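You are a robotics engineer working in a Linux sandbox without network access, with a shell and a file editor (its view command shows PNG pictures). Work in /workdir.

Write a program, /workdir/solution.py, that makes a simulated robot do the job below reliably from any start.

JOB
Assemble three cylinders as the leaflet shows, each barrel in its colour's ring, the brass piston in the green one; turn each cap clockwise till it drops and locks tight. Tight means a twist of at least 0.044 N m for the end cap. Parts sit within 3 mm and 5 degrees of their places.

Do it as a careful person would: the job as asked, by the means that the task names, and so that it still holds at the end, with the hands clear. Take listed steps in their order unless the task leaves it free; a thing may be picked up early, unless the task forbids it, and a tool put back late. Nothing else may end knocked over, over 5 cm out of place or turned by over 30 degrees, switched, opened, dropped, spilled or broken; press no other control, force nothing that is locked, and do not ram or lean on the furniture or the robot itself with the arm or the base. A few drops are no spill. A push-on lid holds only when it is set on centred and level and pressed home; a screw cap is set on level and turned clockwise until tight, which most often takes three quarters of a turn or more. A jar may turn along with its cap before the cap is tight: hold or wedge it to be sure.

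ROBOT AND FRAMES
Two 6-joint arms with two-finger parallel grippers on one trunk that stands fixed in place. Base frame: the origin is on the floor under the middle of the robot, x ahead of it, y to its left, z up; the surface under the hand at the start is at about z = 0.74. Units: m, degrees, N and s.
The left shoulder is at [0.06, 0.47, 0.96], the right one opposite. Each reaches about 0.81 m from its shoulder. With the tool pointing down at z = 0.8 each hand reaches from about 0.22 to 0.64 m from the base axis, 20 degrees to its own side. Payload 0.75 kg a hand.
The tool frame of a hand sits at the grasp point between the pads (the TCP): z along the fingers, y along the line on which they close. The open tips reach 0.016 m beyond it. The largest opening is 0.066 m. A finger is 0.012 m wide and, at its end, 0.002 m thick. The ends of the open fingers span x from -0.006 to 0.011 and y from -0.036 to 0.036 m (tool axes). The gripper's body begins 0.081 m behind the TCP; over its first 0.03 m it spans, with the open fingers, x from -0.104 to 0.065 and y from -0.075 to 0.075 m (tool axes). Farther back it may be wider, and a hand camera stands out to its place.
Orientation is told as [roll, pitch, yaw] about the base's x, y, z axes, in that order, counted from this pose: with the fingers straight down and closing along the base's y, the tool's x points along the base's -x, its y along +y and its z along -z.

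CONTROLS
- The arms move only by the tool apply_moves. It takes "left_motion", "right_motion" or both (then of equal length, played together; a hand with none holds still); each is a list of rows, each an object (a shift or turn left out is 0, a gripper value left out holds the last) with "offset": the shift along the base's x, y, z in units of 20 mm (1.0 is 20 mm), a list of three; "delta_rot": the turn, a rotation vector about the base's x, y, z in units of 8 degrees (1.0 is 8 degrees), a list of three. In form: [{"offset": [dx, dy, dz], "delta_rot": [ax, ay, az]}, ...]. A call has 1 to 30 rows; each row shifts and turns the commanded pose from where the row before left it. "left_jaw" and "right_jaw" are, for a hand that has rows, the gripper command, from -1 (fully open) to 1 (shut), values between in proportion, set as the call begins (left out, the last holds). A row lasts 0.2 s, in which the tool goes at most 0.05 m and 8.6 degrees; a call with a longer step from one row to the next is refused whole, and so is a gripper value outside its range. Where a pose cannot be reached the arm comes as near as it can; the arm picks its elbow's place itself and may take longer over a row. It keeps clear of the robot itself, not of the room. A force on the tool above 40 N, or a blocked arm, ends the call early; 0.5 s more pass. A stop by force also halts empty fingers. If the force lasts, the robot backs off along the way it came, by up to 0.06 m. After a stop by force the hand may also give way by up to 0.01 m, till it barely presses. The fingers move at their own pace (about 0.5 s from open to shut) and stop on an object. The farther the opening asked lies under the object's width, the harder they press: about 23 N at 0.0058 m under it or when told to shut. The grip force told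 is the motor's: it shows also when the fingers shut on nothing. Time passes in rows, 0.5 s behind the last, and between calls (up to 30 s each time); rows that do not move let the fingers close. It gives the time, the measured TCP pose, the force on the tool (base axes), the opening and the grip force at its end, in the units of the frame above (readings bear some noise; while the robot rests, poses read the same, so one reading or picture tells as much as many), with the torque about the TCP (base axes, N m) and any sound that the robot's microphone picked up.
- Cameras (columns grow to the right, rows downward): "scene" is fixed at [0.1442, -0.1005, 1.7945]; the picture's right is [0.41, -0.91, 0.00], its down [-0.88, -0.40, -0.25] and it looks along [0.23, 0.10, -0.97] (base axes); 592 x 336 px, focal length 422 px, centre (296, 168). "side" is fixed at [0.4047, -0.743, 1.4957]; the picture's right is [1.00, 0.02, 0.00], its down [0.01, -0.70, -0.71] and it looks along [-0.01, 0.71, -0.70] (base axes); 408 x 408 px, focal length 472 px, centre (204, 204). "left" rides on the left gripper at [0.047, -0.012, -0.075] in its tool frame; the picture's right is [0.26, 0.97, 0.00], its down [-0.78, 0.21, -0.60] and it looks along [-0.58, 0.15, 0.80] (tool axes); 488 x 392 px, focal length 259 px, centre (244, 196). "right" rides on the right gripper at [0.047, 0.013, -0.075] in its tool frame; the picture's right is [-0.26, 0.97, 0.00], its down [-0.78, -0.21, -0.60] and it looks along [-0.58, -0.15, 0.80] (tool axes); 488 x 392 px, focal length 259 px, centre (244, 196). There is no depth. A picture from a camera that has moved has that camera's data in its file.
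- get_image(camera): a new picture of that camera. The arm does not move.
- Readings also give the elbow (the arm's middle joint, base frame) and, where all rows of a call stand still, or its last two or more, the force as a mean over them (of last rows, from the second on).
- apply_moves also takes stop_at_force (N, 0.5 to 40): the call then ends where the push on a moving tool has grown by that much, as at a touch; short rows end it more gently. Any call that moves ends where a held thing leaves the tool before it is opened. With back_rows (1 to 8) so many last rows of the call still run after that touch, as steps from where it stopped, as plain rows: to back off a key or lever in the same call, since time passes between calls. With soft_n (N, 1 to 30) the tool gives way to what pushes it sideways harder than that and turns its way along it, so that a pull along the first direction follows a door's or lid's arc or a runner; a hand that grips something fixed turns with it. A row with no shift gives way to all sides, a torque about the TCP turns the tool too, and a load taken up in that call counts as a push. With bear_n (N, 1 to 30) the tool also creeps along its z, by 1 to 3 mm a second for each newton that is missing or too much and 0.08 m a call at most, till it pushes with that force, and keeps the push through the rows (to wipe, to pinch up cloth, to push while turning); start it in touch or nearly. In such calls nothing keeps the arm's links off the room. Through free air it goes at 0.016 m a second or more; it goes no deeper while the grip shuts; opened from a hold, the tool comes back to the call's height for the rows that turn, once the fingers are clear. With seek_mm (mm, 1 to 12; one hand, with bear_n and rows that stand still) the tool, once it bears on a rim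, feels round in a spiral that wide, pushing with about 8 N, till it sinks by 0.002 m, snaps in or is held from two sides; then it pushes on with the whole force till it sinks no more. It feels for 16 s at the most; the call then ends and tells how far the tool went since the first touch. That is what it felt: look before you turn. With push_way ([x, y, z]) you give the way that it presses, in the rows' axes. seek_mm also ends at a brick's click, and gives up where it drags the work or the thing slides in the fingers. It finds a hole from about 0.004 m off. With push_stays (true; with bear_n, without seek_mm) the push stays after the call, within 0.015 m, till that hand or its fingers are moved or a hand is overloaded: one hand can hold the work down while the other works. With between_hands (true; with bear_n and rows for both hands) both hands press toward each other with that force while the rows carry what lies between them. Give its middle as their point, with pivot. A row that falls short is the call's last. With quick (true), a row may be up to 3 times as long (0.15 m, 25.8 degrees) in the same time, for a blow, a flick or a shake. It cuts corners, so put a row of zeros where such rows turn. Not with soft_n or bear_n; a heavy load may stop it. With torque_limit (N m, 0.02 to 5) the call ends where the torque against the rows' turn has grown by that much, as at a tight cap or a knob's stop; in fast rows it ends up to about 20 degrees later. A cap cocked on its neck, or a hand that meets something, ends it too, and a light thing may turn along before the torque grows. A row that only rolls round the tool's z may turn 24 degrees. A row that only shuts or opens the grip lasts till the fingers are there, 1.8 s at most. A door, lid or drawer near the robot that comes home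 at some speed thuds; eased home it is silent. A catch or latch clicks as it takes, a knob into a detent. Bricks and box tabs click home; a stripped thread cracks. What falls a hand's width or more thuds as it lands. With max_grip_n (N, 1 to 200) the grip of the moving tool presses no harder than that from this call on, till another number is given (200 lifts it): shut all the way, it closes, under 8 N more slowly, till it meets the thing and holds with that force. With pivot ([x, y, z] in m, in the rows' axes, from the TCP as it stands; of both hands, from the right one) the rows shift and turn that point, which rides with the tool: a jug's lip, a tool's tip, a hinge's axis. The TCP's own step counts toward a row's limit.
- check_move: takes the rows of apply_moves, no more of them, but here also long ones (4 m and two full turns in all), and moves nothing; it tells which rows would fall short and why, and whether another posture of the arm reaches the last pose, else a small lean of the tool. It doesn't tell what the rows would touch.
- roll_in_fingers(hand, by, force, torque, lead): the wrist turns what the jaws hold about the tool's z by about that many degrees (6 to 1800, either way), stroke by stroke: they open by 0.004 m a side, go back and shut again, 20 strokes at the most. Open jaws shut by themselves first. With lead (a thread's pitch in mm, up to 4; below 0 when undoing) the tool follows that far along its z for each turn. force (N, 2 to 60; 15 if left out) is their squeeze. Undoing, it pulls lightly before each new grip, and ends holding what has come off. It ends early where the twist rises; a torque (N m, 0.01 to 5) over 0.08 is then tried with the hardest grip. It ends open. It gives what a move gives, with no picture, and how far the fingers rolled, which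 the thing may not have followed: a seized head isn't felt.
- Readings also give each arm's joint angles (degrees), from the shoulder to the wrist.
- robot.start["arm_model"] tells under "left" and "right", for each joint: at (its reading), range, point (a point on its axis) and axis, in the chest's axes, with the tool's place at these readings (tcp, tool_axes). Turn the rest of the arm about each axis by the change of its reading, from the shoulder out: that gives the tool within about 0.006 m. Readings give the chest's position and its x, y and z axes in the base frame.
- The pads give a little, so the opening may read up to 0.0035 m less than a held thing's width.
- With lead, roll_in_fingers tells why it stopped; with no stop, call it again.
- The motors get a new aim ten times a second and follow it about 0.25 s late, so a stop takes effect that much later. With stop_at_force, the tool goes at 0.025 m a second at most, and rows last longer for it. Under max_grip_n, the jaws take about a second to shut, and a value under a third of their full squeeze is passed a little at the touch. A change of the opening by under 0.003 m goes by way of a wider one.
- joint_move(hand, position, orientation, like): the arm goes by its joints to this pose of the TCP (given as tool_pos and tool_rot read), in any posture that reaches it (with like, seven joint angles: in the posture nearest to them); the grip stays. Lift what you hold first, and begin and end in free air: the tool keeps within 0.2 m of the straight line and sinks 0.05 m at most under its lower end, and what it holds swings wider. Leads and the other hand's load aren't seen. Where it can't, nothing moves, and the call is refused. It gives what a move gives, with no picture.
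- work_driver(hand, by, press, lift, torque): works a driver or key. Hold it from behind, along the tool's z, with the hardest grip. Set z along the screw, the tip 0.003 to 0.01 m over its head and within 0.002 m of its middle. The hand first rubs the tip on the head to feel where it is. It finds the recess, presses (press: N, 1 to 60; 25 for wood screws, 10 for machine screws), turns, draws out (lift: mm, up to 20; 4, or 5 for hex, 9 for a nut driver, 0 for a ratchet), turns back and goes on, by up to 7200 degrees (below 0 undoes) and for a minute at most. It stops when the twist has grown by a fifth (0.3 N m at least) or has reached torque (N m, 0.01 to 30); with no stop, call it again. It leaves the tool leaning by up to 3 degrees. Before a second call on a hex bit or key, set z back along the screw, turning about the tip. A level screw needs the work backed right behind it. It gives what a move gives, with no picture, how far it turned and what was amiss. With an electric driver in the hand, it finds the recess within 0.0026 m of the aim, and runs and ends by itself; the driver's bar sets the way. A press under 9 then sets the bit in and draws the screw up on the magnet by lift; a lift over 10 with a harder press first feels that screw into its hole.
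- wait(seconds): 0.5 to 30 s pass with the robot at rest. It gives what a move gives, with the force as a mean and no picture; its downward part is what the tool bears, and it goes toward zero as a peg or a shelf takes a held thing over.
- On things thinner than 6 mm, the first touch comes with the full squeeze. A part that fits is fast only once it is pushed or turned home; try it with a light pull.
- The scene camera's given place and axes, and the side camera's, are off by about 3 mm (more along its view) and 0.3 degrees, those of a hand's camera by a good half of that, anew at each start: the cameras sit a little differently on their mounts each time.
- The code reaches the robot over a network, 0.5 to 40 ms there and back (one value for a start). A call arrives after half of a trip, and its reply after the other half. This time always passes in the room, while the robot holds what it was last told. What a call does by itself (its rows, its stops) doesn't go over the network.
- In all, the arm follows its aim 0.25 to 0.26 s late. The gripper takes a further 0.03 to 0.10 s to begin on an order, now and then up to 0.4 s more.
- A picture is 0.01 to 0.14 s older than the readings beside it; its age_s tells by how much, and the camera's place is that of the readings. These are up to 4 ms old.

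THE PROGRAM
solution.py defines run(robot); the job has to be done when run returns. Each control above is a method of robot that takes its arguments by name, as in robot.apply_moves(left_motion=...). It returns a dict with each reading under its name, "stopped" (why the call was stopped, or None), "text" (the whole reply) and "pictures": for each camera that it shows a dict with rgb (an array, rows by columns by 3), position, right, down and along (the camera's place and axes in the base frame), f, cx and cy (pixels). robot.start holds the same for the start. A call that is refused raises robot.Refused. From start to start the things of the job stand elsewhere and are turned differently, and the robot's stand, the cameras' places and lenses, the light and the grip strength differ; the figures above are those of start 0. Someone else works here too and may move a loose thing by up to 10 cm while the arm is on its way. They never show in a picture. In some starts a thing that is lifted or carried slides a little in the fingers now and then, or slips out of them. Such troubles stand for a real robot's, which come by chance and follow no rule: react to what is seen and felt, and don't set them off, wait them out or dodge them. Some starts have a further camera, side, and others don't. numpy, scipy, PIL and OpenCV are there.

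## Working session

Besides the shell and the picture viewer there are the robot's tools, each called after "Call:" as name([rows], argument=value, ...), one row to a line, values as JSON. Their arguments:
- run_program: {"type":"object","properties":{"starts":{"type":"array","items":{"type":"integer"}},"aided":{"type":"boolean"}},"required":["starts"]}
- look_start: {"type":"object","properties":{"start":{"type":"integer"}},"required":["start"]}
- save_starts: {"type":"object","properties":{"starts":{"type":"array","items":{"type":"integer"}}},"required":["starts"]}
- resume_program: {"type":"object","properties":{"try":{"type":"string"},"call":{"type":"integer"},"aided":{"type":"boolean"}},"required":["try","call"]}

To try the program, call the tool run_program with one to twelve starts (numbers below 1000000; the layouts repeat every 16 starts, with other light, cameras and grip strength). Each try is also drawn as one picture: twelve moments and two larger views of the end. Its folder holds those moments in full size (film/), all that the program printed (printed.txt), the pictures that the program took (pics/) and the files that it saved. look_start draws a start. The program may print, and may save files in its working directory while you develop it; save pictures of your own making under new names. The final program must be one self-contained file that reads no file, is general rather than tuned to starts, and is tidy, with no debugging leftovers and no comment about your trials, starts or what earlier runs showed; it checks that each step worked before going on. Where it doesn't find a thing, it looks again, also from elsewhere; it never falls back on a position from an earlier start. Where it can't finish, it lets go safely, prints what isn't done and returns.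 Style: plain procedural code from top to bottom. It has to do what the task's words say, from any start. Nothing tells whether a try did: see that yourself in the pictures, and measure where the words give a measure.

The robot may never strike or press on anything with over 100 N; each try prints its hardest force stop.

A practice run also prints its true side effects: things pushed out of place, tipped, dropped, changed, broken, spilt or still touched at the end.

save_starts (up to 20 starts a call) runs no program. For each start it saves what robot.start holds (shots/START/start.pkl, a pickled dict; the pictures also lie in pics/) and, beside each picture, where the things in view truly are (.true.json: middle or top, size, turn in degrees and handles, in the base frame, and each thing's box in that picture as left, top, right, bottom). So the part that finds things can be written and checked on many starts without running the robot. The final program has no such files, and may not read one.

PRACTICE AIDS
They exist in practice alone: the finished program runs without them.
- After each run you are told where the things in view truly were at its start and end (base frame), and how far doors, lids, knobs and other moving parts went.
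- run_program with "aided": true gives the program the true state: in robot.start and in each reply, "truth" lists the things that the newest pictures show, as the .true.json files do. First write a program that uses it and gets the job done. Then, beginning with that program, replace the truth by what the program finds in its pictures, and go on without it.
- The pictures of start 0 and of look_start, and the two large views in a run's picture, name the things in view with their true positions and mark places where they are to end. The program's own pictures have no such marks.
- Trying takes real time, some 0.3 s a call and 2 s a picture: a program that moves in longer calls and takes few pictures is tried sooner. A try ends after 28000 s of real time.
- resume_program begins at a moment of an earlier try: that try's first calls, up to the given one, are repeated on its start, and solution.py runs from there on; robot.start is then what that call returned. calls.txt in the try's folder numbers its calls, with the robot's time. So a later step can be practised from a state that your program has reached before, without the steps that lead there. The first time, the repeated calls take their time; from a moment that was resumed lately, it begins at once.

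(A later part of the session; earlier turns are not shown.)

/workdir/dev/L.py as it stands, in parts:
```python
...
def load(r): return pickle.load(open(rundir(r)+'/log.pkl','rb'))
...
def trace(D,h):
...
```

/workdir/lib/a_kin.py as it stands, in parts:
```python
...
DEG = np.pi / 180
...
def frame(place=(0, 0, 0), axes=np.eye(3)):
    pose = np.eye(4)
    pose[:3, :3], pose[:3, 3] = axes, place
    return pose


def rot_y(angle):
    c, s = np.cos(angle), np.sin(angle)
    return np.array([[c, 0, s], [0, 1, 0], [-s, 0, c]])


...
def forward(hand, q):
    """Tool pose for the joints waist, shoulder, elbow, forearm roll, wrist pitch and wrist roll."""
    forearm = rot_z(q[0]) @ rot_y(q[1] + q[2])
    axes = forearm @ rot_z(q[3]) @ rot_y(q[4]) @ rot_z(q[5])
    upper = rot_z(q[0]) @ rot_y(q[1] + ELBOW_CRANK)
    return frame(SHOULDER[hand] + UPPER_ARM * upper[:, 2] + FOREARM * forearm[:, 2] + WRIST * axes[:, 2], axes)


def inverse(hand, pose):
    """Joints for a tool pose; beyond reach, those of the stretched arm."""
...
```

```bash
cd /workdir && cat lib/e_plan.py lib/f_survey.py
```

```text
# ---------------------------------------------------------------- planning

YAWS = np.arange(0, 360, 10) * DEG
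TILTS = np.array([-40, -34, -27, -20, -10, 0, 10, 20, 30, 40]) * DEG
SIGHT = np.array([-0.44, 0, 0.9])
HOPELESS = 60.0
BODY = np.vstack([grid([-104, -62], np.linspace(-75, 75, 5), [-95, -140]),
                  grid([-20, 22, 65], np.linspace(-75, 75, 5), [-81]), grid([38, 60], [-24, 0, 24], [-68]),
                  grid([-40, 40], [-40, 40], [-160, -230])]) * MM
FINGER = np.vstack([tip + np.linspace(0, 1, 9)[:, None] ** 1.6 * np.subtract(root, tip) for tip, root in [
    ((-1.2, 0, 16.6), (-21, 5.6, -40)), ((-1.2, 2.6, 16.6), (-21, 27, -40)), ((4, 2.6, 16.5), (0, 27, -40)),
    ((10, 2.6, 16.4), (20, 27, -40)), ((10, 0, 16.4), (20, 6, -40))]])
# An obstacle is an upright box with rounded corners: x, y, yaw, half length, half width, radius, top.
ROBOT_STAND = (-0.33, 0, 0, 0.5, 1, 0, TABLE + 0.09)


def box(pose, half_length, half_width, radius, height):
    return (*pose[:2, 3], bearing(pose[:, 0]), half_length, half_width, radius, pose[2, 3] + height)


def obstacles(world, but=None):
    """All that stands on the table, but for the parts at one place."""
    boxes = [ROBOT_STAND]
    if world["jig"] is not None:
        boxes += [box(world["jig"], 0.04, 0.126, 0, 0)]
        boxes += [box(ring_pose(world["jig"], ring), 0, 0, 27.2 * MM, 7.8 * MM) for ring in RINGS]
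    if world["leaflet"] is not None:
        boxes += [box(world["leaflet"], LEAFLET[0] * (1 - level), LEAFLET[1], 0, LEAFLET[2] * (level + 0.1))
                  for level in np.arange(0, 1, 0.1)]
    boxes += [box(pose, 0, 0, 30 * MM, 0) for pose in world["stand"]]
    for part in world["loose"] + world["fitted"]:
        if but is None or length(part["pose"][:2, 3] - but[:2]) > 6 * MM:
            size = SIZES[part["kind"]]
            boxes += [box(part["pose"], 0, 0, size[0], size[1])]
    return np.array(boxes)


def gap(points, boxes):
    """The least distance between the points and the boxes; below zero if a point is inside one."""
    x, y, yaw, half_length, half_width, radius, top = boxes.T
    dx, dy = points[:, :1] - x, points[:, 1:2] - y
    a = abs(dx * np.cos(yaw) + dy * np.sin(yaw)) - half_length
    b = abs(dy * np.cos(yaw) - dx * np.sin(yaw)) - half_width
    beside = np.hypot(np.maximum(a, 0), np.maximum(b, 0)) + np.minimum(np.maximum(a, b), 0) - radius
    return np.maximum(beside, points[:, 2:] - top).min()


def finger_gap(pose, opening, boxes):
    return gap(carry(pose, np.vstack([on_finger(FINGER, side, opening) for side in (-1, 1)]) * MM), boxes)


def body_gap(pose, boxes):
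    points = carry(pose, BODY)
    return min(gap(points, boxes), points[:, 2].min() - TABLE - 8 * MM)


def hand_pose(place, yaw, tilt, back=0.0):
    """The pose that pinches at the place, or stands back from it along the camera's line of sight.

    The fingers close on the level; with a tilt below zero the camera is on the upper side.
    """
    axes = rot_z(yaw) @ rot_y(np.pi - tilt)
    return frame(place - axes @ (PINCH + back * SIGHT), axes)


def strain(arm, pose, opening, boxes):
    """How awkward a pose is: a stretched arm, a straight wrist, joints near their ends, little room."""
    q = joints_for(arm, pose)
    spare = np.minimum(q - JOINT_LOW, JOINT_HIGH - q) / DEG
    if spare.min() < 0:
        return HOPELESS
    lacks = np.r_[(np.array([10, 6, 25, 30, 18, 12]) - spare) / (5, 3, 12, 20, 9, 6),
                  (7 - finger_gap(pose, opening, boxes) / MM) / 2, (20 - body_gap(pose, boxes) / MM) / 4]
    return min(np.sum(np.maximum(lacks, 0) ** 2) + 0.2 * q[3] ** 2, HOPELESS)


def detour(arm, pose):
    return 0.15 * abs(inverse(arm["hand"], pose) - arm["q"]).max() + 0.3 * arm["parked"]


def route(arm, goal, boxes):
    """Joints that lead up, across and down to the goal, as low as is clear of the obstacles."""
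    start = true_pose(arm, arm["aim"])
    margin = 0.015 if arm["held"] is None else 0.03
    best_room, best_path = -1.0, None
    for height, inward in sorted(grid([0.07, 0.09, 0.12, 0.17, 0.32], [0, 0.06, 0.12]), key=sum):
        ends = [raised(pose, max(TABLE + height - pose[2, 3], 0)) for pose in (start, goal)]
        first, last = (joints_for(arm, pose) for pose in ends)
        poses = []
        for t in np.linspace(0, 1, len(rows_between(arm["hand"], first, last)) + 2):
            pose = true_pose(arm, first + t * (last - first))
            pose[:3, 3] -= inward * np.sin(np.pi * t) * outward(arm, pose[:3, 3])[:, 0]
            pose[2, 3] = (1 - t) * ends[0][2, 3] + t * ends[1][2, 3]
            poses.append(pose)
        path = np.array([joints_for(arm, pose) for pose in poses])
        room = min(min(finger_gap(pose, arm["opening"], boxes) - margin, body_gap(pose, boxes) - 0.02)
                   for pose in poses[1:-1])
        room -= max(np.max(JOINT_LOW - path), np.max(path - JOINT_HIGH), 3 * DEG) - 3 * DEG
        if room > best_room:
            best_room, best_path = room, path
        if room >= 0:
            break
    return best_path


def travel(world, arm, goal, opening=None):
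    """Takes the hand to a pose in free air, with the other arm out of the way."""
    for other in world["arms"]:
        if other is not arm:
            park(world, other)
    arm["parked"] = False
    follow_route(world, arm, goal, opening)


def follow_route(world, arm, goal, opening=None):
    across = route(arm, goal, obstacles(world))
    up = line(arm, true_pose(arm, arm["aim"]), true_pose(arm, across[0]), 0.02)
    down = line(arm, true_pose(arm, across[-1]), goal, 0.015)
    drive(arm, [*up, *across, *down], **({} if opening is None else jaw_order(arm, opening)))
    note_lag(arm)


def park(world, arm):
    if not arm["parked"]:
        follow_route(world, arm, hand_pose(np.array([0.36, 0.44 * SIDES[arm["hand"]], TABLE + 0.29]), 0, 0))
        arm["parked"] = True


def viewpoint(world, arms, place, back, yaws=YAWS[::2], tilts=TILTS, best_tilt=-27 * DEG):
    """The arm and the pose that suit best for a look at the place."""
    boxes = obstacles(world)
    options = []
    for arm, yaw, tilt in itertools.product(arms, yaws, tilts):
        pose = hand_pose(place, yaw, tilt, back)
        cost = strain(arm, pose, FULL_OPENING, boxes) + detour(arm, pose) + 3 * abs(tilt - best_tilt)
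        options.append((cost, arm, pose))
    cost, arm, pose = min(options, key=lambda option: option[0])
    return (arm, pose) if cost < HOPELESS / 3 else (None, None)


# ---------------------------------------------------------------- looking round

# Places on the left arm's side that are looked at from high up; the right arm's are their mirror images.
OVERVIEW = [(0.42, 0), (0.31, 0.26), (0.6, 0.29)]
# Looks at the jig from unlike postures: shift along it, distance, yaw from the shoulder's bearing, tilt.
PROBES = [(0.04, 0.13, -140, -35), (0.06, 0.06, 155, -25), (0.04, 0.07, 50, 25), (0.06, 0.1, -10, 10)]


def blockers_in(world, view):
    """The fitted parts and the part in the hand, as shapes and poses."""
    parts = [(SHAPES[part["kind"]], part["pose"]) for part in world["fitted"] if part["kind"] != "spring"]
    if view["held"] is not None:
        parts.append((SHAPES[view["held"]["kind"]], view["tool"] @ view["held"]["pose"]))
    return parts


def reckon_camera(view):
    """Places a hand view anew, by what is now known of its arm's errors."""
    view["tool"] = true_pose(view["arm"], view["q"])
    view["camera"] = view["tool"] @ view["arm"]["mount"]


def sight_jig(world, view):
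    """Gives the jig's pose as a hand view shows it, or None, and learns the arm's errors from it."""
    reckon_camera(view)
    arm, blockers = view["arm"], blockers_in(world, view)
    rough = len(arm["sightings"]) < 5
    guess = find_jig(view) if rough else None
    if guess is None and arm["sightings"]:
        guess = world["jig"]
    if guess is None or len(visible_edges(view, SHAPES["jig"], guess, blockers)[0]) < (300 if rough else 120):
        return None
    guess = sweep(view, SHAPES["jig"], guess, 8 * MM if rough else 4 * MM, blockers)
    spread, reaches = ((20, 20, 20, 5, 5, 5), (6, 4, 3, 2, 2)) if rough else ((4, 4, 4, 1.5, 1.5, 1.5), (3, 3, 2, 2))
    seen, share, information = fit_shape(view, SHAPES["jig"], guess, spread, blockers, reaches)
    dbg("    jig", arm["hand"], share, step_between(world["jig"], seen) / np.repeat([MM, DEG], 3))  #D
    if share < 0.55:
        return None
    learn_errors(arm, view, world["jig"], seen, information)
    seen = invert(view["tool"]) @ seen
    reckon_camera(view)
    return view["tool"] @ seen


def look(world, arm):
    view = hand_view(arm)
    view["jig"] = sight_jig(world, view)
    return view


def look_at(world, arms, place, back, **choice):
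    """Goes to look at a place with one of these arms; gives the view, or None if the place is out of reach."""
    arm, pose = viewpoint(world, arms, np.array(place), back, **choice)
    if arm is None:
        return None
    travel(world, arm, pose, FULL_OPENING)
    if not arm["camera known"]:
        calibrate_camera(arm)
    return hand_view(arm) if world["jig"] is None else look(world, arm)


def scene_view(world):
    """A new picture from the fixed camera. Until the jig is found, it is looked for in that."""
    picture = world["robot"].get_image(camera="scene")["pictures"]["scene"]
    view = make_view(picture, camera_pose(picture))
    view["call"] = len(_LOG)  #D
    guess = find_jig(view) if world["jig"] is None else None
    if guess is not None:
        jig, share, _ = fit_shape(view, SHAPES["jig"], guess, (5, 5, 0.1, 0.01, 0.01, 3), reaches=(3, 2, 2))
        dbg("scene jig", share, jig[:3, 3] / MM, bearing(jig[:, 0]) / DEG)  #D
        world["jig"] = jig
    return view


def note_parts(world, view):
    """Adds what a view shows to the list of loose parts; of two that overlap, the surer one stays."""
    for kind in sorted({kind for kind, _ in steps_left(world)}):
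        for part in spot_parts(world, view, kind):
            rivals = [other for other in world["loose"] if length(other["pose"][:2, 3] - part["pose"][:2, 3])
                      < max(SIZES[kind][0] + SIZES[other["kind"]][0] - 4 * MM, 18 * MM * (other["kind"] == kind))]
            if part["score"] > 0.42 and all(part["score"] - other["score"]
                                            > (part["range"] - other["range"]) * (other["kind"] == kind)
                                            for other in rivals):
                forget(world, *rivals)
                world["loose"].append(part)


def forget(world, *parts):
    for group in ("loose", "fitted"):
        world[group] = [other for other in world[group] if not any(other is part for part in parts)]


def survey(world):
    """Finds the jig, the leaflet, the mat and the parts, and learns the errors of both arms."""
    for arm in world["arms"]:
        hold_here(arm)
        note_lag(arm)
        park(world, arm)
    scene, views = scene_view(world), []
    for arm, (x, y) in itertools.product(world["arms"], OVERVIEW):
        views.append(look_at(world, [arm], (x, y * SIDES[arm["hand"]], TABLE), 0.29))
        if world["jig"] is None:
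            scene_view(world)
    views = [view for view in views if view]
    if world["jig"] is None:
        guesses = [guess for guess in map(find_jig, views) if guess is not None]
        if not guesses:
            raise RuntimeError("the jig is nowhere to be seen")
        world["jig"] = nudged(guesses[0], np.median([step_between(guesses[0], guess) for guess in guesses], 0))
    for view in views:
        sight_jig(world, view)
    world["leaflet"] = find_leaflet([scene, *views], world["jig"])
    for arm, (shift, back, yaw, tilt) in itertools.product(world["arms"][::-1], PROBES):
        side = SIDES[arm["hand"]]
        place = world["jig"][:3, 3] + (0, shift * side, 0)
        yaws = bearing(place - SHOULDER[arm["hand"]]) + side * (yaw + np.arange(-20, 21, 10)) * DEG
        views.append(look_at(world, [arm], place, back, yaws=yaws, best_tilt=tilt * DEG))
    for view in filter(None, views):
        reckon_camera(view)
        note("survey", view=slim(view))  #D
        note_parts(world, view)
        world["mat"] |= sample(colour_map(view, "mat"), project(view, FIELD)) > 0.6
    world["stand"] = [part["pose"] for part in world["loose"] if part["kind"] == "cap"]
    note("mat", mat=world["mat"], jig=world["jig"], leaflet=world["leaflet"])  #D
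    show_parts(world)  #D


def search(world, kind):
    """Looks for a part: first round the place where one was lost, then all over the table."""
    jig = world["jig"][:3, 3]
    places = list(grid([jig[0] - 0.14, jig[0] + 0.12], jig[1] + np.linspace(-0.36, 0.36, 5), [TABLE]))
    places.sort(key=lambda place: length(place - world["lost at"]))
    for place in [(*world["lost at"][:2], TABLE), *places]:
        view = look_at(world, world["arms"], place, 0.2)
        if view:
            note("search", view=slim(view), at=np.array(place))  #D
            note_parts(world, view)
        if any(part["kind"] == kind for part in world["loose"]):
            return
    raise RuntimeError(f"no {kind} is to be seen")


def examine(view, part, reach):
    """Refits a loose part's pose to a close view; tells whether it is there."""
    kind = part["kind"]
    pose, score = locate(view, kind, part["pose"], reach, (5, 5, 1.5, 1, 1, 0.01))
    leaning, better = locate(view, kind, pose, 2 * MM, (5, 5, 3, 12, 12, 0.01))
    if better > score + 0.1:
        pose, score = leaning, better
    dbg("  examine", kind, score, step_between(part["pose"], pose)[:3] / MM, "lean", lean(pose) / DEG, tru(pose, kind))  #D
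    note("examine", view=slim(view), fits=[(kind, pose)])  #D
    part.update(pose=pose, score=score, range=0.0)
    return score > 0.5 and colour_fits(view, kind, pose)


def turned_to_gap(view, barrel):
    """A barrel's pose with its x axis through one of the three dark gaps between its ledges."""
    points = circle(16.5, 25, count=72)[:, :3]
    pixels = project(view, carry(barrel, points))
    shown = sample(view["clear"], pixels) > 0.99
    angle, light = bearing(points.T)[shown], np.log(sample(view["image"], pixels).sum(1) + 20)[shown]
    waves = np.column_stack([wave(k * angle) for k in (3, 1, 0) for wave in (np.cos, np.sin)])
    third = np.linalg.lstsq(waves, light, rcond=None)[0][:2]
    return barrel @ frame(axes=rot_z(bearing(-third) / 3))


def turned_to_lug(view, cap):
    """A cap's pose with its x axis through one of the three lugs that show under its rim from the side."""
    points = circle(16.5, 0.3, count=120)[:, :3]
    eye = carry(invert(cap), view["camera"][:3, 3])
    pixels = project(view, carry(cap, points))
    angle = bearing(points.T)
    shown = (np.cos(angle - bearing(eye)) > 0.3) & (sample(view["clear"], pixels) > 0.99)
    shown &= ~hidden(points, eye, np.array([(0, 20.6, -1, 5, 8)]) * MM)
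    orange = sample(view["image"], pixels)[shown] @ (1, 0, -1)
    turns = np.arange(0, 120, 2) * DEG
    lugs = np.cos(3 * (angle[shown] - turns[:, None])) > np.cos(33 * DEG)
    return cap @ frame(axes=rot_z(turns[np.argmax(lugs @ (orange - np.percentile(orange, 70)))]))
```

```bash
cd /workdir && cat lib/g_handle.py lib/h_run.py
```

```text
# ---------------------------------------------------------------- picking up and setting down

# For each sort of part, in millimetres: the fingertips' height on it, its width there, and the grip in newtons.
GRIPS = {"barrel": (14, 39.2, 200), "piston": (13.5, 7, 200), "spring": (9, 14.7, 8), "cap": (3.5, 39.2, 200)}
# In millimetres above the jig's plate: the mouth that a part enters, and the seat on which it ends.
MOUTHS = {"barrel": 7.8, "piston": 23.4, "spring": 23.4, "cap": 25}
SEATS = {"barrel": 0, "piston": 2.5, "spring": 7, "cap": 21}
# The tilt of the hand at which each sort is handled best.
BEST_TILTS = {"barrel": -20 * DEG, "piston": -20 * DEG, "spring": -25 * DEG, "cap": 5 * DEG}
TIPS = np.array([(10, 0, 16.4), (-1.2, 0, 16.6)]) * MM
RELAY_COST = 4.0


def sort_of(kind):
    return kind.split()[-1]


def open_width(kind):
    return (GRIPS[sort_of(kind)][1] + 13) * MM


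def grip_pose(kind, pose, yaw, tilt):
    """The hand's pose for gripping a part that has this pose."""
    hand = hand_pose(np.zeros(3), yaw, tilt)
    height = GRIPS[sort_of(kind)][0] * MM - carry(hand, TIPS)[:, 2].min()
    return frame(carry(pose, (0, 0, height))) @ hand


def grip_costs(world, kind, pose):
    """How awkward it is to hold a part at this pose, for each arm, tilt and yaw."""
    boxes = obstacles(world, but=pose[:3, 3])
    return np.array([[[strain(arm, grip_pose(kind, pose, yaw, tilt), open_width(kind), boxes)
                       + 3 * (tilt - BEST_TILTS[sort_of(kind)]) ** 2
                       for yaw in YAWS] for tilt in TILTS] for arm in world["arms"]])


def plan_grip(world, part, seat):
    """For each arm, tilt and yaw: the cost of bringing the part to its seat, and whether one grip will do."""
    take, give = grip_costs(world, part["kind"], part["pose"]), grip_costs(world, part["kind"], seat)
    relayed = give.min() + RELAY_COST * (1 + 2 * world["relays"])
    if part.get("lugs known"):
        turn = round((bearing(part["pose"][:, 0]) - bearing(seat[:, 0])) / YAWS[1])
        give = np.min([np.roll(give, turn + k * len(YAWS) // 3, 2) for k in range(3)], 0)
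    else:
        give = np.broadcast_to(give.min(2, keepdims=True), give.shape)
    return take + np.minimum(give, relayed), give < relayed


def lose(world, part):
    forget(world, part)
    world["lost at"] = part["pose"][:3, 3]
    raise RuntimeError(f"the {part['kind']} is not where it was")


def read_lugs(world, cap):
    view = look_at(world, world["arms"], carry(cap["pose"], (0, 0, 16 * MM)), 0.03, tilts=np.array([30, 35, 40]) * DEG,
                   best_tilt=40 * DEG)
    if not view or not examine(view, cap, 15 * MM):
        lose(world, cap)
    cap.update({"pose": turned_to_lug(view, cap["pose"]), "lugs known": True})
    dbg("  lug error", phase_error(cap["pose"], "cap", 60))  #D
    note("lugs", view=slim(view), fits=[("cap", cap["pose"])])  #D


def approach(world, part, seat):
    """Brings a hand over the part; gives the arm, the grip's yaw and tilt, and whether that grip reaches the seat."""
    chosen = None
    for _ in range(3):
        costs, direct = plan_grip(world, part, seat)
        if chosen is not None and costs[chosen] < costs.min() + 1.5:
            break
        if costs.min() >= HOPELESS:
            lose(world, part)
        chosen = np.unravel_index(costs.argmin(), costs.shape)
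        arm, tilt, yaw = world["arms"][chosen[0]], TILTS[chosen[1]], YAWS[chosen[2]]
        dbg(" plan", part["kind"], part["pose"][:3, 3] / MM, arm["hand"], "tilt", tilt / DEG, "yaw", yaw / DEG, "cost", costs.min(), direct[chosen])  #D
        travel(world, arm, raised(grip_pose(part["kind"], part["pose"], yaw, tilt), 0.04), FULL_OPENING)
        view = look(world, arm)
        there = examine(view, part, 15 * MM)
        if not there:
            forget(world, part)
        note_parts(world, view)
        if not there:
            lose(world, part)
    return arm, yaw, tilt, direct[chosen]


def pick_up(world, arm, part, yaw, tilt):
    """Grips the part that the hand hovers over, and lifts it."""
    kind = part["kind"]
    tips, width, force = GRIPS[sort_of(kind)]
    above = SIZES[kind][1] + (6 - tips) * MM
    glide(arm, raised(grip_pose(kind, part["pose"], yaw, tilt), above), **jaw_order(arm, open_width(kind)))
    if not examine(hand_view(arm), part, 4 * MM):
        lose(world, part)
    goal = grip_pose(kind, part["pose"], yaw, tilt)
    settle(arm, raised(goal, above), across=1.5 * MM, upward=3 * MM)
    glide(arm, goal, pace=3 * MM)
    settle(arm, goal, upward=(0.7 if kind == "cap" else 1.3) * MM, tries=10)
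    dbg("  at grip", step_between(goal, true_pose(arm)) / np.repeat([MM, DEG], 3))  #D
    set_jaws(arm, 0, force, rows=8)
    dbg("  closed", arm["opening"] / MM)  #D
    if abs(arm["opening"] / MM - width) > 2.5:
        raise RuntimeError(f"the fingers have missed the {kind}")
    forget(world, part)
    arm["held"] = dict(part, pose=invert(true_pose(arm)) @ part["pose"])
    arm["held"]["pose"][1, 3] = 0
    arm["held"]["gripped"] = arm["held"]["pose"]
    glide(arm, raised(goal, 0.03))
    note_lag(arm)
    check_hold(hand_view(arm))


def check_hold(view):
    """Refits the pose of the part in the fingers."""
    arm, held = view["arm"], view["held"]
    if arm["opening"] < (GRIPS[sort_of(held["kind"])][1] - 4) * MM:
        raise RuntimeError(f"the {held['kind']} has slipped")
    pose, score = locate(dict(view, camera=arm["mount"]), held["kind"], held["gripped"], 3 * MM, (1.5, 0.7, 0.7, 1, 4, 1))
    dbg("  held", score, step_between(held["pose"], pose) / np.repeat([MM, DEG], 3), "lean", lean(view["tool"] @ pose) / DEG, tru(view["tool"] @ pose, held["kind"]))  #D
    note("held", view=slim(view), fits=[(held["kind"], view["tool"] @ pose)])  #D
    if score > 0.45:
        held["pose"] = pose


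def holding_pose(world, arm, target, turns=YAWS):
    """The least awkward pose of the hand that has the held part at the target, turned by one of these angles."""
    boxes = obstacles(world, but=target[:3, 3])
    poses = [target @ frame(axes=rot_z(turn)) @ invert(arm["held"]["pose"]) for turn in turns]
    return min(poses, key=lambda pose: strain(arm, pose, arm["opening"], boxes) + detour(arm, pose))


def let_go(arm):
    """Opens the fingers a little, and rises clear."""
    set_jaws(arm, arm["opening"] + 8 * MM, rows=5)
    arm["held"] = None
    glide(arm, raised(true_pose(arm), 0.035), pace=5 * MM)
    note_lag(arm)


def free_spot(world, arms):
    """A place on the bare mat that these arms reach with ease."""
    room = cv2.distanceTransform(world["mat"].astype(np.uint8), cv2.DIST_L2, 3)[::6, ::6].ravel() * CELL
    places, boxes = FIELD[::6, ::6].reshape(-1, 3), obstacles(world)
    room = np.minimum(room + 0.025, [gap(place[None], boxes[boxes[:, 6] > TABLE]) for place in places])
    stretch = np.max([abs(length(places[:, :2] - SHOULDER[arm["hand"]][:2]) - 0.45) for arm in arms], 0)
    return places[np.argmin(stretch + 3 * np.maximum(0.07 - room, 0) + 0.3 * length(places - world["jig"][:3, 3]))]


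def set_down(world, arm, arms):
    """Stands the held part on the mat, where these arms reach it."""
    held = arm["held"]
    spot = free_spot(world, arms)
    goal = holding_pose(world, arm, frame(spot))
    dbg(" set down", spot / MM)  #D
    travel(world, arm, raised(goal, 0.03))
    check_hold(look(world, arm))
    goal = holding_pose(world, arm, frame(spot), [bearing((goal @ held["pose"])[:, 0])])
    glide(arm, raised(goal, 4 * MM), pace=5 * MM)
    settle(arm, raised(goal, 4 * MM), across=3 * MM)
    lower(arm, TABLE - 4 * MM, 0.5)
    world["loose"].append({"kind": held["kind"], "pose": frame(spot), "score": 1.0, "range": 0.3})
    let_go(arm)


# ---------------------------------------------------------------- fitting parts

# How a part is led in: its cant in degrees, how far beyond the mouth it lands in millimetres, the push in newtons.
ENTRIES = {"barrel": (0, 0, 2), "piston": (10, 1.3, 2), "spring": (0, 0, 1), "cap": (6, 1.3, 4)}


def foot(arm):
    """Where the middle of the held part's underside is."""
    return carry(true_pose(arm), arm["held"]["pose"][:3, 3])


def creep(arm, shift, push):
    """Makes a small shift without turning the elbow, whose friction would make the hand jerk."""
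    weight = np.array([1, 1, 1, 0.02, 0.02, 0.02])
    system = jacobian(arm["aim"], PINCH) * (1, 1, 0, 1, 1, 1) * weight[:, None]
    turn = np.linalg.lstsq(system, np.r_[shift, 0, 0, 0], rcond=None)[0]
    drive(arm, [arm["aim"] + turn / 2, arm["aim"] + turn], rest=1, push=push)


def lower(arm, height, push):
    """Lowers the held part to a height, or until it stands on something."""
    heights = [foot(arm)[2]]
    while heights[-1] > height + 0.3 * MM and (len(heights) < 3 or heights[-3] - heights[-1] > 0.4 * MM):
        creep(arm, (0, 0, np.clip(height - heights[-1], -1.7 * MM, -0.8 * MM)), push)
        heights.append(foot(arm)[2])
    dbg("   lower", (np.array(heights) - height) / MM)  #D


def fitted_part(world, ring, sort):
    return next((part for part in world["fitted"] if part["ring"] == ring and sort_of(part["kind"]) == sort), None)


def axis_seen(world, view, ring):
    """The pose of a ring, or of the barrel in it, as a close view shows it; and how sure the match is."""
    blockers = blockers_in(world, view)
    jig, score = locate(view, "jig", world["jig"] if view["jig"] is None else view["jig"], 3 * MM,
                        (2, 2, 1, 0.3, 0.3, 0.3), blockers)
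    barrel = fitted_part(world, ring, "barrel")
    if barrel is None:
        return ring_pose(jig, ring), score
    in_hand = blockers[-1:] if view["held"] else []
    return locate(view, barrel["kind"], ring_pose(jig, ring), 1.5 * MM, (1, 1, 0.3, 0.1, 0.1, 0.01), in_hand)


def lead_in(arm, mouth, aside):
    """Sets the held part's low edge into the mouth, slides it home and lowers it; tells whether it went in."""
    held = arm["held"]
    sort = sort_of(held["kind"])
    cant, lead, push = ENTRIES[sort]
    place, axes = mouth[:3, 3], outward(arm, mouth[:3, 3])
    where = lambda: (foot(arm) - place) @ axes / MM  #D

    def tipped(pose, pivot, angle):
        return frame(pivot, axes @ rot_y(angle * DEG) @ axes.T) @ frame(-pivot) @ pose

    start = frame(axes @ np.add((lead, 0, 4.5), aside) * MM) @ tipped(mouth @ invert(held["pose"]), place, -cant)
    glide(arm, raised(start, 0.5 * MM), pace=3 * MM)
    settle(arm, start, across=0.6 * MM, upward=2 * MM, point=held["pose"][:3, 3], tries=8)
    dbg("   above", where())  #D
    lower(arm, place[2] - 0.8 * MM, 0.01)
    dbg("   down", where(), tru(mouth, held["kind"]))  #D
    drive(arm, [arm["aim"]] * 4, push=np.linspace(push / 4, push, 4))
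    dbg("   pushed", where())  #D
    for _ in range(4 if cant else 0):
        if foot(arm)[2] < place[2] - 1.8 * MM:
            break
        creep(arm, -0.7 * MM * axes[:, 0], push)
        dbg("   slide", where())  #D
    arm["aim"] = arm["q"]
    drive(arm, [joints_for(arm, tipped(true_pose(arm), foot(arm), angle)) for angle in range(cant + 1)], push=push)
    dbg("   level", where())  #D
    depth = min(MOUTHS[sort] - SEATS[sort], GRIPS[sort][0] - 2.5) * MM
    lower(arm, place[2] - depth, push)
    view = hand_view(arm)
    check_hold(view)
    dbg("   in", where())  #D
    return foot(arm)[2] < place[2] - max(0.55 * depth, 1.5 * MM)


def insert(world, arm, ring, seat):
    """Brings the held part into its ring or barrel, and lets it go there."""
    held = arm["held"]
    sort = sort_of(held["kind"])
    goal = holding_pose(world, arm, seat, YAWS[::len(YAWS) // 3] if sort == "cap" else YAWS)
    mouth = goal @ held["pose"]
    travel(world, arm, raised(goal, 0.025))
    for aside in [(0, 0, 0), (0.5, 0.8, 0), (0.5, -0.8, 0), (-0.8, 0, 0)]:
        for height in (0.025, 0.01):
            glide(arm, raised(mouth @ invert(held["pose"]), height), pace=5 * MM)
            note_lag(arm)
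            view = look(world, arm)
            check_hold(view)
            axis, score = axis_seen(world, view, ring)
            dbg("  axis", score, (carry(axis, (0, 0, MOUTHS[sort] * MM)) - mouth[:3, 3]) / MM)  #D
            note("axis", view=slim(view), fits=[(ring + " barrel", axis)])  #D
            if score > 0.5:
                mouth[:3, 3] = carry(axis, (0, 0, MOUTHS[sort] * MM))
        if lead_in(arm, mouth, aside):
            let_go(arm)
            return
    glide(arm, raised(true_pose(arm), 0.025), pace=5 * MM)
    raise RuntimeError(f"the {held['kind']} does not go in")


def check_seated(world, arm, kind, ring):
    """Looks whether a part sits in its place, and notes it as fitted if it does."""
    sort = sort_of(kind)
    view = look_at(world, [arm], carry(ring_pose(world["jig"], ring), (0, 0, 0.025)), 0.03)
    axis, score = axis_seen(world, view, ring)
    seat = raised(axis, SEATS[sort] * MM)
    pose, score = locate(view, kind, seat, 1 * MM, (0.5, 0.5, 0.3, 0.5, 0.5, 0.01), blockers_in(world, view))
    dbg(" SEATED", kind, ring, score, step_between(seat, pose)[:3] / MM, tru(seat, kind))  #D
    note("seated", view=slim(view), fits=[(kind, pose)], ring=ring)  #D
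    world["fitted"].append({"kind": kind, "ring": ring, "pose": raised(ring_pose(world["jig"], ring), SEATS[sort] * MM)})
    if sort == "spring":
        fitted_part(world, ring, "barrel")["pose"][:3, :3] = rot_z(bearing(turned_to_gap(view, axis)[:, 0]))
        dbg("  gap error", phase_error(fitted_part(world, ring, "barrel")["pose"], ring + " barrel", 110))  #D


def fit_part(world, kind, ring):
    """Moves one part of this kind: into its place if one grip will do, or else to where the next grip can."""
    if not any(part["kind"] == kind for part in world["loose"]):
        search(world, kind)
    barrel = fitted_part(world, ring, "barrel")
    seat = raised(barrel["pose"] if barrel else ring_pose(world["jig"], ring), MOUTHS[sort_of(kind)] * MM)
    part = min((part for part in world["loose"] if part["kind"] == kind),
               key=lambda part: plan_grip(world, part, seat)[0].min() + 60 * max(0.65 - part["score"], 0))
    if kind == "cap":
        read_lugs(world, part)
    arm, yaw, tilt, direct = approach(world, part, seat)
    pick_up(world, arm, part, yaw, tilt)
    if direct:
        insert(world, arm, ring, seat)
        check_seated(world, arm, kind, ring)
    else:
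        nearest = min(world["arms"], key=lambda other: length(seat[:3, 3] - SHOULDER[other["hand"]]))
        set_down(world, arm, [arm, nearest])
        world["relays"] += 1


# ---------------------------------------------------------------- locking the caps

PRESS = 20.0
PRESS_OPENING = 25 * MM
STROKE = np.arange(0, 91, 10) * DEG


def press_pose(top, yaw, tilt):
    """The pose in which both fingertips stand on a cap, on either side of its middle."""
    hand = hand_pose(np.zeros(3), yaw, tilt)
    tips = carry(hand, TIPS)
    return frame(top - tips[tips[:, 2] < tips[:, 2].min() + 0.5 * MM].mean(0)) @ hand


def plan_stroke(world, top):
    """The arm, first yaw and tilt that suit best for turning a cap clockwise."""
    boxes = obstacles(world, but=top)
    costs = np.array([[[strain(arm, press_pose(top, yaw, tilt), PRESS_OPENING, boxes) + 3 * abs(tilt)
                        for yaw in YAWS] for tilt in TILTS] for arm in world["arms"]])
    costs = np.max([np.roll(costs, k, 2) for k in range(len(STROKE))], 0)
    arm, tilt, yaw = np.unravel_index(costs.argmin(), costs.shape)
    dbg(" stroke", arm, TILTS[tilt] / DEG, YAWS[yaw] / DEG, costs.min())  #D
    return world["arms"][arm], YAWS[yaw], TILTS[tilt]


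def stroke(arm, poses, push):
    """Turns the hand through these poses; gives the twist about the vertical on the way to each."""
    twists = []
    for pose in poses[1:]:
        drive(arm, np.linspace(arm["aim"], joints_for(arm, pose), 4)[1:], rest=0, push=push)
        twists.append(arm["reply"][arm["hand"] + "_torque"][2])
    return np.array(twists)


def lock_cap(world, ring):
    """Presses the cap down with the fingertips, which also holds its barrel, and turns it until it is tight."""
    cap = fitted_part(world, ring, "cap")
    top = carry(cap["pose"], (0, 0, SIZES["cap"][1]))
    arm, yaw, tilt = plan_stroke(world, top)
    travel(world, arm, raised(press_pose(top, yaw, tilt), 0.02), PRESS_OPENING)
    idle = stroke(arm, [raised(press_pose(top, yaw - turn, tilt), 0.02) for turn in STROKE], 0)
    dbg("  idle", idle)  #D
    for _ in range(2):
        drive(arm, [joints_for(arm, raised(press_pose(top, yaw - turn, tilt), 0.02)) for turn in STROKE[::-1]])
        note_lag(arm)
        view = look(world, arm)
        pose, score = locate(view, "cap", cap["pose"], 3 * MM, (2, 2, 2, 0.5, 0.5, 0.01))
        dbg("  cap", score, step_between(cap["pose"], pose)[:3] / MM, tru(pose, "cap"), tru(pose, ring + " barrel"))  #D
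        note("lock", view=slim(view), fits=[("cap", pose)])  #D
        top = carry(pose, (0, 0, SIZES["cap"][1]))
        poses = [press_pose(top, yaw - turn, tilt) for turn in STROKE]
        glide(arm, raised(poses[0], 5 * MM), pace=5 * MM)
        settle(arm, raised(poses[0], 5 * MM))
        glide(arm, poses[0], pace=2 * MM)
        drive(arm, [arm["aim"]] * 5, push=np.linspace(2, PRESS, 5))
        dbg("  pressed", step_between(poses[0], true_pose(arm)) / np.repeat([MM, DEG], 3), arm["reply"][arm["hand"] + "_force"])  #D
        twist = stroke(arm, poses, PRESS) - idle
        dbg("  twist", twist, step_between(poses[-1], true_pose(arm)) / np.repeat([MM, DEG], 3), arm["reply"][arm["hand"] + "_force"])  #D
        drive(arm, [arm["aim"]] * 4, rest=0, push=np.linspace(PRESS, 0, 4))
        glide(arm, raised(poses[-1], 0.02), pace=4 * MM)
    hand_view(arm); dbg(" LOCKED", ring, tru(pose, "cap"), tru(pose, ring + " barrel"))  #D
    cap["tight"] = True


# ---------------------------------------------------------------- the job

STEPS = ([(ring + " barrel", ring) for ring in RINGS]
         + [("brass piston" if ring == "green" else "red piston", ring) for ring in RINGS]
         + [(kind, ring) for kind in ("spring", "cap") for ring in RINGS])
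ATTEMPTS = 8


def is_done(world, kind, ring):
    part = fitted_part(world, ring, sort_of(kind))
    return part is not None and (kind != "cap" or "tight" in part)


def steps_left(world):
    return [step for step in STEPS if not is_done(world, *step)]


def free_hands(world):
    """Sets down what a hand still holds, and lifts both hands clear of the work."""
    for arm in world["arms"]:
        if arm["held"] is not None and arm["opening"] > 3 * MM and arm["reply"][arm["hand"] + "_grip_force"] > 2:
            set_down(world, arm, [arm])
        elif not arm["parked"]:
            if arm["held"] is not None:
                world["lost at"] = foot(arm)
            let_go(arm)


def do_step(world, kind, ring):
    world["relays"] = 0
    for _ in range(ATTEMPTS):
        dbg("STEP", kind, ring)  #D
        try:
            if fitted_part(world, ring, sort_of(kind)) is None:
                fit_part(world, kind, ring)
            else:
                lock_cap(world, ring)
        except (RuntimeError, world["robot"].Refused) as trouble:
            dbg("TROUBLE", trouble)  #D
            free_hands(world)
        if is_done(world, kind, ring):
            return
    raise RuntimeError(f"the {kind} for the {ring} ring could not be fitted")


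def run(robot):
    world = {"robot": robot, "arms": [new_arm(robot, hand) for hand in SIDES], "jig": None, "leaflet": None,
             "mat": np.zeros(FIELD.shape[:2], bool), "stand": [], "loose": [], "fitted": []}
    try:
        survey(world)
        world["lost at"] = world["jig"][:3, 3]
        for kind, ring in STEPS:
            do_step(world, kind, ring)
    except (RuntimeError, robot.Refused) as trouble:
        print("Stopped:", trouble)
    for arm in world["arms"]:
        park(world, arm)
    for kind, ring in steps_left(world):
        print(f"Not done: the {kind} for the {ring} ring")
```

```bash
cd /workdir && cat dev/devwrap.py dev/L.py dev/d.sh exp/x.py build.py dev/ed.py dev/tr.py dev/plot.py dev/show.py
```

```text
# ================================================================ development only
import pickle as _pk, time as _time, traceback as _tb
np.set_printoptions(precision=2, suppress=True, linewidth=200)
_LOG = []
_NOTES = []
_TRUTH = {}
_OUT = []


def dbg(*a):
    _OUT.append(f"[{len(_LOG)}] " + " ".join(f"{x:.2f}" if isinstance(x, (float, np.floating)) else str(x) for x in a))


def note(tag, **k):
    _NOTES.append(dict(k, tag=tag, call=len(_LOG)))


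def slim(view):
    return {k: view[k] for k in ("camera", "tool", "q", "f", "middle", "call", "opening") if k in view}


_NAMES = {"yellow barrel": "wide-bore barrel", "white barrel": "wide-bore barrel", "green barrel": "narrow-bore barrel", "red piston": "large piston",
          "brass piston": "small piston", "spring": "coil spring", "cap": "end cap"}


def _near(pose, kind):
    c = [t for t in _TRUTH["last"] or [] if t["name"] == _NAMES[kind]]
    return min(c, key=lambda t: length(np.array(t["centre"]) - pose[:3, 3])) if c else None


def tru(pose, kind):
    t = _near(pose, kind)
    return "" if t is None else "T<%s %d,%d,%d y%d t%d>" % (kind.split()[-1], *np.round(np.array(t["centre"]) * 1000), t["yaw"], t["tilt"])


def phase_error(pose, kind, offset):
    t = _near(pose, kind)
    return None if t is None else (bearing(pose[:, 0]) / DEG - t["yaw"] - offset + 60) % 120 - 60


def show_parts(world):
    dbg("PARTS", " | ".join("%s %d,%d %.2f" % (p["kind"], *(p["pose"][:2, 3] * 1000), p["score"]) for p in sorted(world["loose"], key=lambda p: p["kind"])))


class _Proxy:
    def __init__(s, r):
        s._r = r; s.start = r.start; s.Refused = r.Refused
        s._old = []
        if "REPLAY" in globals():
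            import glob, os
            d = "/workdir/runs/" + REPLAY[0]; D = _pk.load(open(d + "/log.pkl", "rb")); s.start = D["start"]; s._old = D["log"][:REPLAY[1]]
            F = sorted((f for f in glob.glob(d + "/pics/*.png") if "/000_" not in f), key=lambda f: int(os.path.basename(f).split("_")[0]))
            for l in D["log"][::-1]:
                if l[0] == "get_image" and not isinstance(l[2], str):
                    for p in l[2]["pictures"].values():
                        if "file" not in p: p["file"] = F.pop()
        _TRUTH["last"] = s.start.get("truth")

    def __getattr__(s, n):
        f = getattr(s._r, n)

        def g(**k):
            try:
                if len(_LOG) < len(s._old):
                    m, _, r = s._old[len(_LOG)]; assert m == n, ("replay differs", len(_LOG), m, n)
                    if isinstance(r, str): raise s.Refused(r)
                    for p in r["pictures"].values(): p["rgb"] = cv2.imread(p["file"])[:, :, ::-1].copy()
                else: r = f(**k)
            except s._r.Refused as e:
                _LOG.append((n, k, str(e))); dbg("REFUSED", n, e); raise
            c = dict(r)
            c["pictures"] = {a: {x: y for x, y in p.items() if x != "rgb"} for a, p in (r.get("pictures") or {}).items()}
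            _LOG.append((n, k, c))
            if r.get("truth"): _TRUTH["last"] = r["truth"]
            if r.get("stopped"): dbg("STOPPED", r["stopped"])
            if r.get("sound"): dbg("SOUND", r["sound"])
            return r
        return g


_run = run


def run(robot):
    t = _time.time()
    try:
        robot = _Proxy(robot); _run(robot)
    except Exception:
        dbg(_tb.format_exc()); print(_tb.format_exc()[-600:])
    finally:
        _pk.dump(dict(start=robot.start, log=_LOG, notes=_NOTES), open("log.pkl", "wb"))
        open("dbg.txt", "w").write("\n".join(_OUT) + "\n")
        print("calls", len(_LOG), "real", round(_time.time() - t), "cpu", round(_time.process_time()))
import glob,pickle,sys,os
exec(''.join(open(f).read() for f in sorted(glob.glob('/workdir/lib/*.py'))))
np.set_printoptions(precision=2,suppress=True,linewidth=220)
U=np.repeat([MM,DEG],3)
def dbg(*a): print(*[f"{x:.2f}" if isinstance(x,(float,np.floating)) else x for x in a])
def note(*a,**k): pass
def slim(v): return None
def rundir(r): return r if os.path.isdir(r) else glob.glob(f'/workdir/runs/{r}')[0]
def load(r): return pickle.load(open(rundir(r)+'/log.pkl','rb'))
_PF={}
def picfile(r,call):
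    if r not in _PF:
        F=sorted((f for f in glob.glob(rundir(r)+'/pics/*.png') if '/000_' not in f),key=lambda f:int(os.path.basename(f).split('_')[0]))
        _PF[r]=dict(zip([i+1 for i,l in enumerate(load(r)['log']) if l[0]=='get_image'][::-1],F[::-1]))
    return _PF[r][call]
def rgb(r,call): return cv2.imread(picfile(r,call))[:,:,::-1].copy()
def mask_fingers(view,opening):
    for side, corners in itertools.product((-1, 1), (FINGER_CORNERS, KNUCKLE_CORNERS)):
        pixels = project(view, carry(view['tool'], on_finger(corners, side, opening) * MM))
        hull = cv2.convexHull(np.round(pixels).astype(np.int32))
        cv2.fillConvexPoly(view["clear"], hull, 0); cv2.polylines(view["clear"], [hull], True, 0, 7)
def noteview(r,n):
    s=n['view']; im=rgb(r,s.get('call',n['call'])); v=make_view(dict(rgb=im,f=s['f'],cx=s['middle'][0]+.5,cy=s['middle'][1]+.5),s['camera']); v.update(s,rgb=im)
    if 'tool' in s: mask_fingers(v,s.get('opening',n.get('opening')))
    return v
def trace(D,h):
    out=[];P=None
    for i,(n,k,r) in enumerate(D['log']):
        if isinstance(r,str): continue
        if n=='joint_move' and k['hand']==h: P=frame(k['position'],Rotation.from_euler('xyz',k['orientation'],degrees=True).as_matrix()@rot_y(np.pi)); path=[inverse(h,P)]
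        elif n=='apply_moves' and h+'_motion' in k and P is not None:
            path=[]
            for w in k[h+'_motion']:
                P=nudged(P,np.r_[np.round(np.array(w.get('offset',[0,0,0]))*.02,4),np.round(np.array(w.get('delta_rot',[0,0,0]))*8,2)*DEG]); path.append(inverse(h,P))
        else: continue
        a={'hand':h}; take_readings(a,r); out.append(dict(i=i+1,path=np.array(path),c=path[-1],q=a['q'],r=r,k=k,tau=jacobian(a['q']).T@np.r_[r[h+'_force'],r[h+'_torque']]))
    return out
def crop(v,centre,half,size=300,pts=(),text='',gamma=1):
    u=project(v,np.asarray(centre)); s=size/2/half
    M=np.array([[s,0,size/2-s*u[0]],[0,s,size/2-s*u[1]]])
    im=cv2.warpAffine((255*(v.get('rgb',v['image'])[:,:,::-1]/255.)**gamma).astype(np.uint8),M,(size,size),flags=cv2.INTER_CUBIC)
    for P,col in zip(pts,[(255,0,255),(255,255,0),(0,255,255),(0,0,255)]):
        for p in P@M[:,:2].T+M[:,2]: cv2.circle(im,(int(p[0]*16),int(p[1]*16)),12,col,-1,cv2.LINE_AA,4)
    cv2.putText(im,text,(3,13),0,.42,(0,255,255),1); return im
def sheet(ims,cols,out='/workdir/v/a.png'):
    ims=list(ims)+[ims[0]*0]*(-len(ims)%cols); cv2.imwrite(out,np.vstack([np.hstack(ims[i:i+cols]) for i in range(0,len(ims),cols)]))
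def truth_parts(D,call):
    """kind -> list of true things, as last seen up to this call"""
    out=[]
    for t in D['log'][call-1][2].get('truth',[]):
        k={'wide-bore barrel':'yellow barrel','narrow-bore barrel':'green barrel','large piston':'red piston','small piston':'brass piston','coil spring':'spring','end cap':'cap'}.get(t['name'])
        if k: out.append((k,np.array(t['centre'])-(0,0,SIZES[k][1]/2),t))
    return out
def all_truth(D,name):
    return [t for l in D['log'] if not isinstance(l[2],str) for t in l[2].get('truth',[]) if t['name']==name]
#!/bin/bash
# d.sh run from to [grep -v pattern]
awk -v a=$2 -v b=$3 '{n=substr($1,2,length($1)-2)+0; if(n>=a&&n<=b)print}' /workdir/runs/$1/dbg.txt | grep -Ev "${4:-    jig}" | sed -E 's/  */ /g; s/([0-9]\.[0-9])[0-9]([] ])/\1\2/g; s/\[ /[/g' | cut -c1-${W:-150}
STEPS=[('white barrel','white'),('red piston','white'),('spring','white'),('cap','white')]
_rng=np.random.default_rng(1)
def lead_in(arm, mouth, aside):
    held = arm["held"]; sort = sort_of(held["kind"])
    place, axes = mouth[:3, 3], outward(arm, mouth[:3, 3])
    where = lambda: (foot(arm) - place) @ axes / MM
    for i,(bear,r) in enumerate(((3,1.5),(8,1.5),(3,1.5),(8,1.5),(5,0))):
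        t=_rng.uniform(0,6.28); start=frame(np.array([r*np.cos(t),r*np.sin(t),3])*MM)@mouth@invert(held['pose'])
        glide(arm,raised(start,.008),pace=4*MM); check_hold(hand_view(arm))
        start=frame(np.array([r*np.cos(t),r*np.sin(t),3])*MM)@mouth@invert(held['pose'])
        glide(arm,start,pace=2*MM); settle(arm,start,across=1*MM,upward=2*MM,point=held['pose'][:3,3]); w=where(); t0=arm['reply']['time_s']
        rep=send(arm,[{}]*4,bear_n=bear,seek_mm=3,push_way=[0,0,-1])
        dbg('SEEK',sort,bear,w,where(),rep['time_s']-t0,tru(mouth,held['kind']),rep['text'].split('time_s')[0],rep['text'].split('chest axes')[1].split('\n',1)[1:])
        if not rep['stopped']: hold_here(arm)
    return where()[2]<-2
import sys,glob,re
# build.py [exp/file.py | dev | final] [out]
mode=sys.argv[1]; out=sys.argv[2] if len(sys.argv)>2 else 'solution.py'
src=''.join(open(f).read() for f in sorted(glob.glob('/workdir/lib/*.py')))
if mode=='final': src=''.join(l for l in src.splitlines(True) if not l.rstrip().endswith('#D'))
else:
    if mode!='dev': src+='\n\n'+open(mode).read()
    src+=open('/workdir/dev/devwrap.py').read()
compile(src,out,'exec'); open(out,'w').write(src)
def sub(f,a,b,n=1):
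    f=f if '/' in f else __import__('glob').glob(f'/workdir/lib/{f}*.py')[0]
    s=open(f).read(); assert s.count(a)>=1,('missing',a[:70]); assert n!=1 or s.count(a)==1,('many',a[:70]); open(f,'w').write(s.replace(a,b))
def func(f,name,new):
    import re
    f=__import__('glob').glob(f'/workdir/lib/{f}*.py')[0]; s=open(f).read()
    m=re.search(r'^def %s\(.*?(?=\n\n\n|\Z)'%name,s,re.S|re.M); assert m,name
    e=m.end(); t=new.strip('\n')
    s=s[:m.start()]+t+(s[e:] or '\n') if t else s[:m.start()-3]+(s[e:] or '\n')
    open(f,'w').write(s)
from L import *
r,h,a,b=sys.argv[1],sys.argv[2],int(sys.argv[3]),int(sys.argv[4])
T=trace(load(r),h)
f=lambda v:' '.join('%5.2f'%x for x in v)
for p,t in zip(T,T[1:]):
    if a<=t['i']<=b: print(t['i'],'%2d'%len(t['path']),'dc',f((t['c']-p['c'])[:5]/DEG),'| dq',f((t['q']-p['q'])[:5]/DEG),'| e',f((t['c']-t['q'])[:5]/DEG),'| Fz %.1f'%t['r'][h+'_force'][2])
import numpy as np, cv2
def plot(rows,names,out='/workdir/v/a.png',W=1400,H=95):
    ims=[]
    for ys,n in zip(rows,names):
        ys=np.atleast_2d(ys); lo,hi=np.percentile(ys,[.5,99.5]); im=np.full((H,W,3),255,np.uint8); Y=lambda y:(H-6-(y-lo)/(hi-lo+1e-9)*(H-12))
        cv2.line(im,(0,int(Y(0))),(W,int(Y(0))),(200,200,200)); cv2.line(im,(0,H-1),(W,H-1),(0,0,0))
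        for y,c in zip(ys,[(200,0,0),(0,0,220),(0,150,0)]):
            cv2.polylines(im,[np.c_[np.linspace(0,W-1,len(y)),Y(y)].astype(np.int32)],False,c,1,cv2.LINE_AA)
        cv2.putText(im,f'{n} {lo:.2f}..{hi:.2f}',(4,13),0,.45,(0,100,0),1); ims.append(im)
    cv2.imwrite(out,np.vstack(ims))
from L import *
# show.py run [from to] [half] [tags]
r=sys.argv[1]; lo,hi=(int(sys.argv[2]),int(sys.argv[3])) if len(sys.argv)>3 else (0,1e9); half=int(sys.argv[4]) if len(sys.argv)>4 else 80; tags=sys.argv[5:]
by={}
for n in load(r)['notes']:
    if 'view' in n and lo<=n['view']['call']<=hi and (not tags or n['tag'] in tags): by.setdefault(n['view']['call'],[]).append(n)
ims=[]
for c,ns in by.items():
    v=noteview(r,ns[0]); F=[f for n in ns for f in n.get('fits',[])]
    at=ns[0].get('at'); at=carry(F[0][1],(0,0,.01)) if at is None else at
    pts=[project(v,carry(p,COIL[::2])) if k=='spring' else visible_edges(v,SHAPES[k],p,[(SHAPES[j],q) for j,q in F if j!=k])[1][::2] for k,p in F]
    ims.append(crop(v,at,half,int(os.environ.get('S',250)),pts if not os.environ.get('RAW') else [],f"{c} {ns[0]['tag']}",gamma=.75))
print(len(ims)); sheet(ims[:36],min(6,len(ims)))
```

```bash
cd /workdir && ls runs | tail -22 && cat > dev/t19.py <<'E'
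from L import *
import sys
F=rot_y(np.pi)
def rq(x,s): return np.round(x/s)*s
def orth(M):
    u,_,v=np.linalg.svd(M); return u@v
C={}
for s in (.25,.5,.573,1):
    for seq in ('xyz','XYZ','zyz'):
        C['eul',seq,s]=lambda R,s=s,seq=seq:Rotation.from_euler(seq,rq(Rotation.from_matrix(R@F).as_euler(seq),s*DEG if s!=.573 else .01)).as_matrix()@F
for s in (.005,.01):
    C['quat',s]=lambda R,s=s:Rotation.from_quat(rq(Rotation.from_matrix(R).as_quat(),s)).as_matrix()
    C['rv',s]=lambda R,s=s:Rotation.from_rotvec(rq(Rotation.from_matrix(R).as_rotvec(),s)).as_matrix()
    C['rvF',s]=lambda R,s=s:Rotation.from_rotvec(rq(Rotation.from_matrix(R@F).as_rotvec(),s)).as_matrix()@F
    C['mat',s]=lambda R,s=s:orth(rq(R,s))
for r in sys.argv[1:]:
    T=[t for t in trace(load(r),'right') if len(t['path'])>1 and np.allclose(t['path'][-1],t['path'][-2])]
    E=np.array([t['q']-t['c'] for t in T])/DEG; ok=(abs(E[:,3:])<1).all(1); print(r,len(T),ok.sum(),E[ok].std(0))
    for k,f in C.items():
        P=np.array([inverse('right',frame(forward('right',t['c'])[:3,3],f(forward('right',t['c'])[:3,:3])))-t['c'] for t in T])/DEG
        print(k,np.array([np.corrcoef(P[ok,j],E[ok,j])[0,1] for j in (0,3,4,5)]))
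E
cd dev && python3 t19.py $(ls ../runs | grep ^021 | head -1)
```

```text
017_start0
018_start0
019_start5
020_start16
020_start17
020_start18
020_start19
020_start20
020_start22
020_start23
020_start24
020_start25
020_start26
020_start27
020_start28
021_start0
021_start5
022_start0
023_start0
024_start0
025_start0
026_start0
021_start0 470 408 [0.21 0.61 0.38 0.25 0.28 0.32]
('eul', 'xyz', 0.25) [-0.09  0.06  0.02  0.02]
('eul', 'XYZ', 0.25) [-0.02  0.   -0.02  0.02]
('eul', 'zyz', 0.25) [ 0.02 -0.04 -0.08  0.04]
('eul', 'xyz', 0.5) [-0.07 -0.01 -0.03 -0.01]
('eul', 'XYZ', 0.5) [ 0.02  0.01 -0.07  0.05]
('eul', 'zyz', 0.5) [-0.    0.03  0.05  0.01]
('eul', 'xyz', 0.573) [ 0.   -0.05  0.01 -0.02]
('eul', 'XYZ', 0.573) [-0.06 -0.12 -0.08  0.02]
('eul', 'zyz', 0.573) [-0.02  0.04  0.09  0.06]
('eul', 'xyz', 1) [0.03 0.02 0.   0.09]
('eul', 'XYZ', 1) [ 0.13  0.01 -0.01 -0.1 ]
('eul', 'zyz', 1) [0.01 0.05 0.01 0.09]
('quat', 0.005) [ 0.1   0.05 -0.01  0.03]
('rv', 0.005) [0.   0.08 0.03 0.05]
('rvF', 0.005) [ 0.02 -0.02 -0.03 -0.1 ]
('mat', 0.005) [-0.05 -0.02  0.   -0.  ]
('quat', 0.01) [-0.04 -0.15 -0.12 -0.19]
('rv', 0.01) [ 0.05 -0.13  0.06 -0.1 ]
('rvF', 0.01) [0.05 0.14 0.05 0.06]
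('mat', 0.01) [-0.01 -0.03 -0.06  0.05]
```

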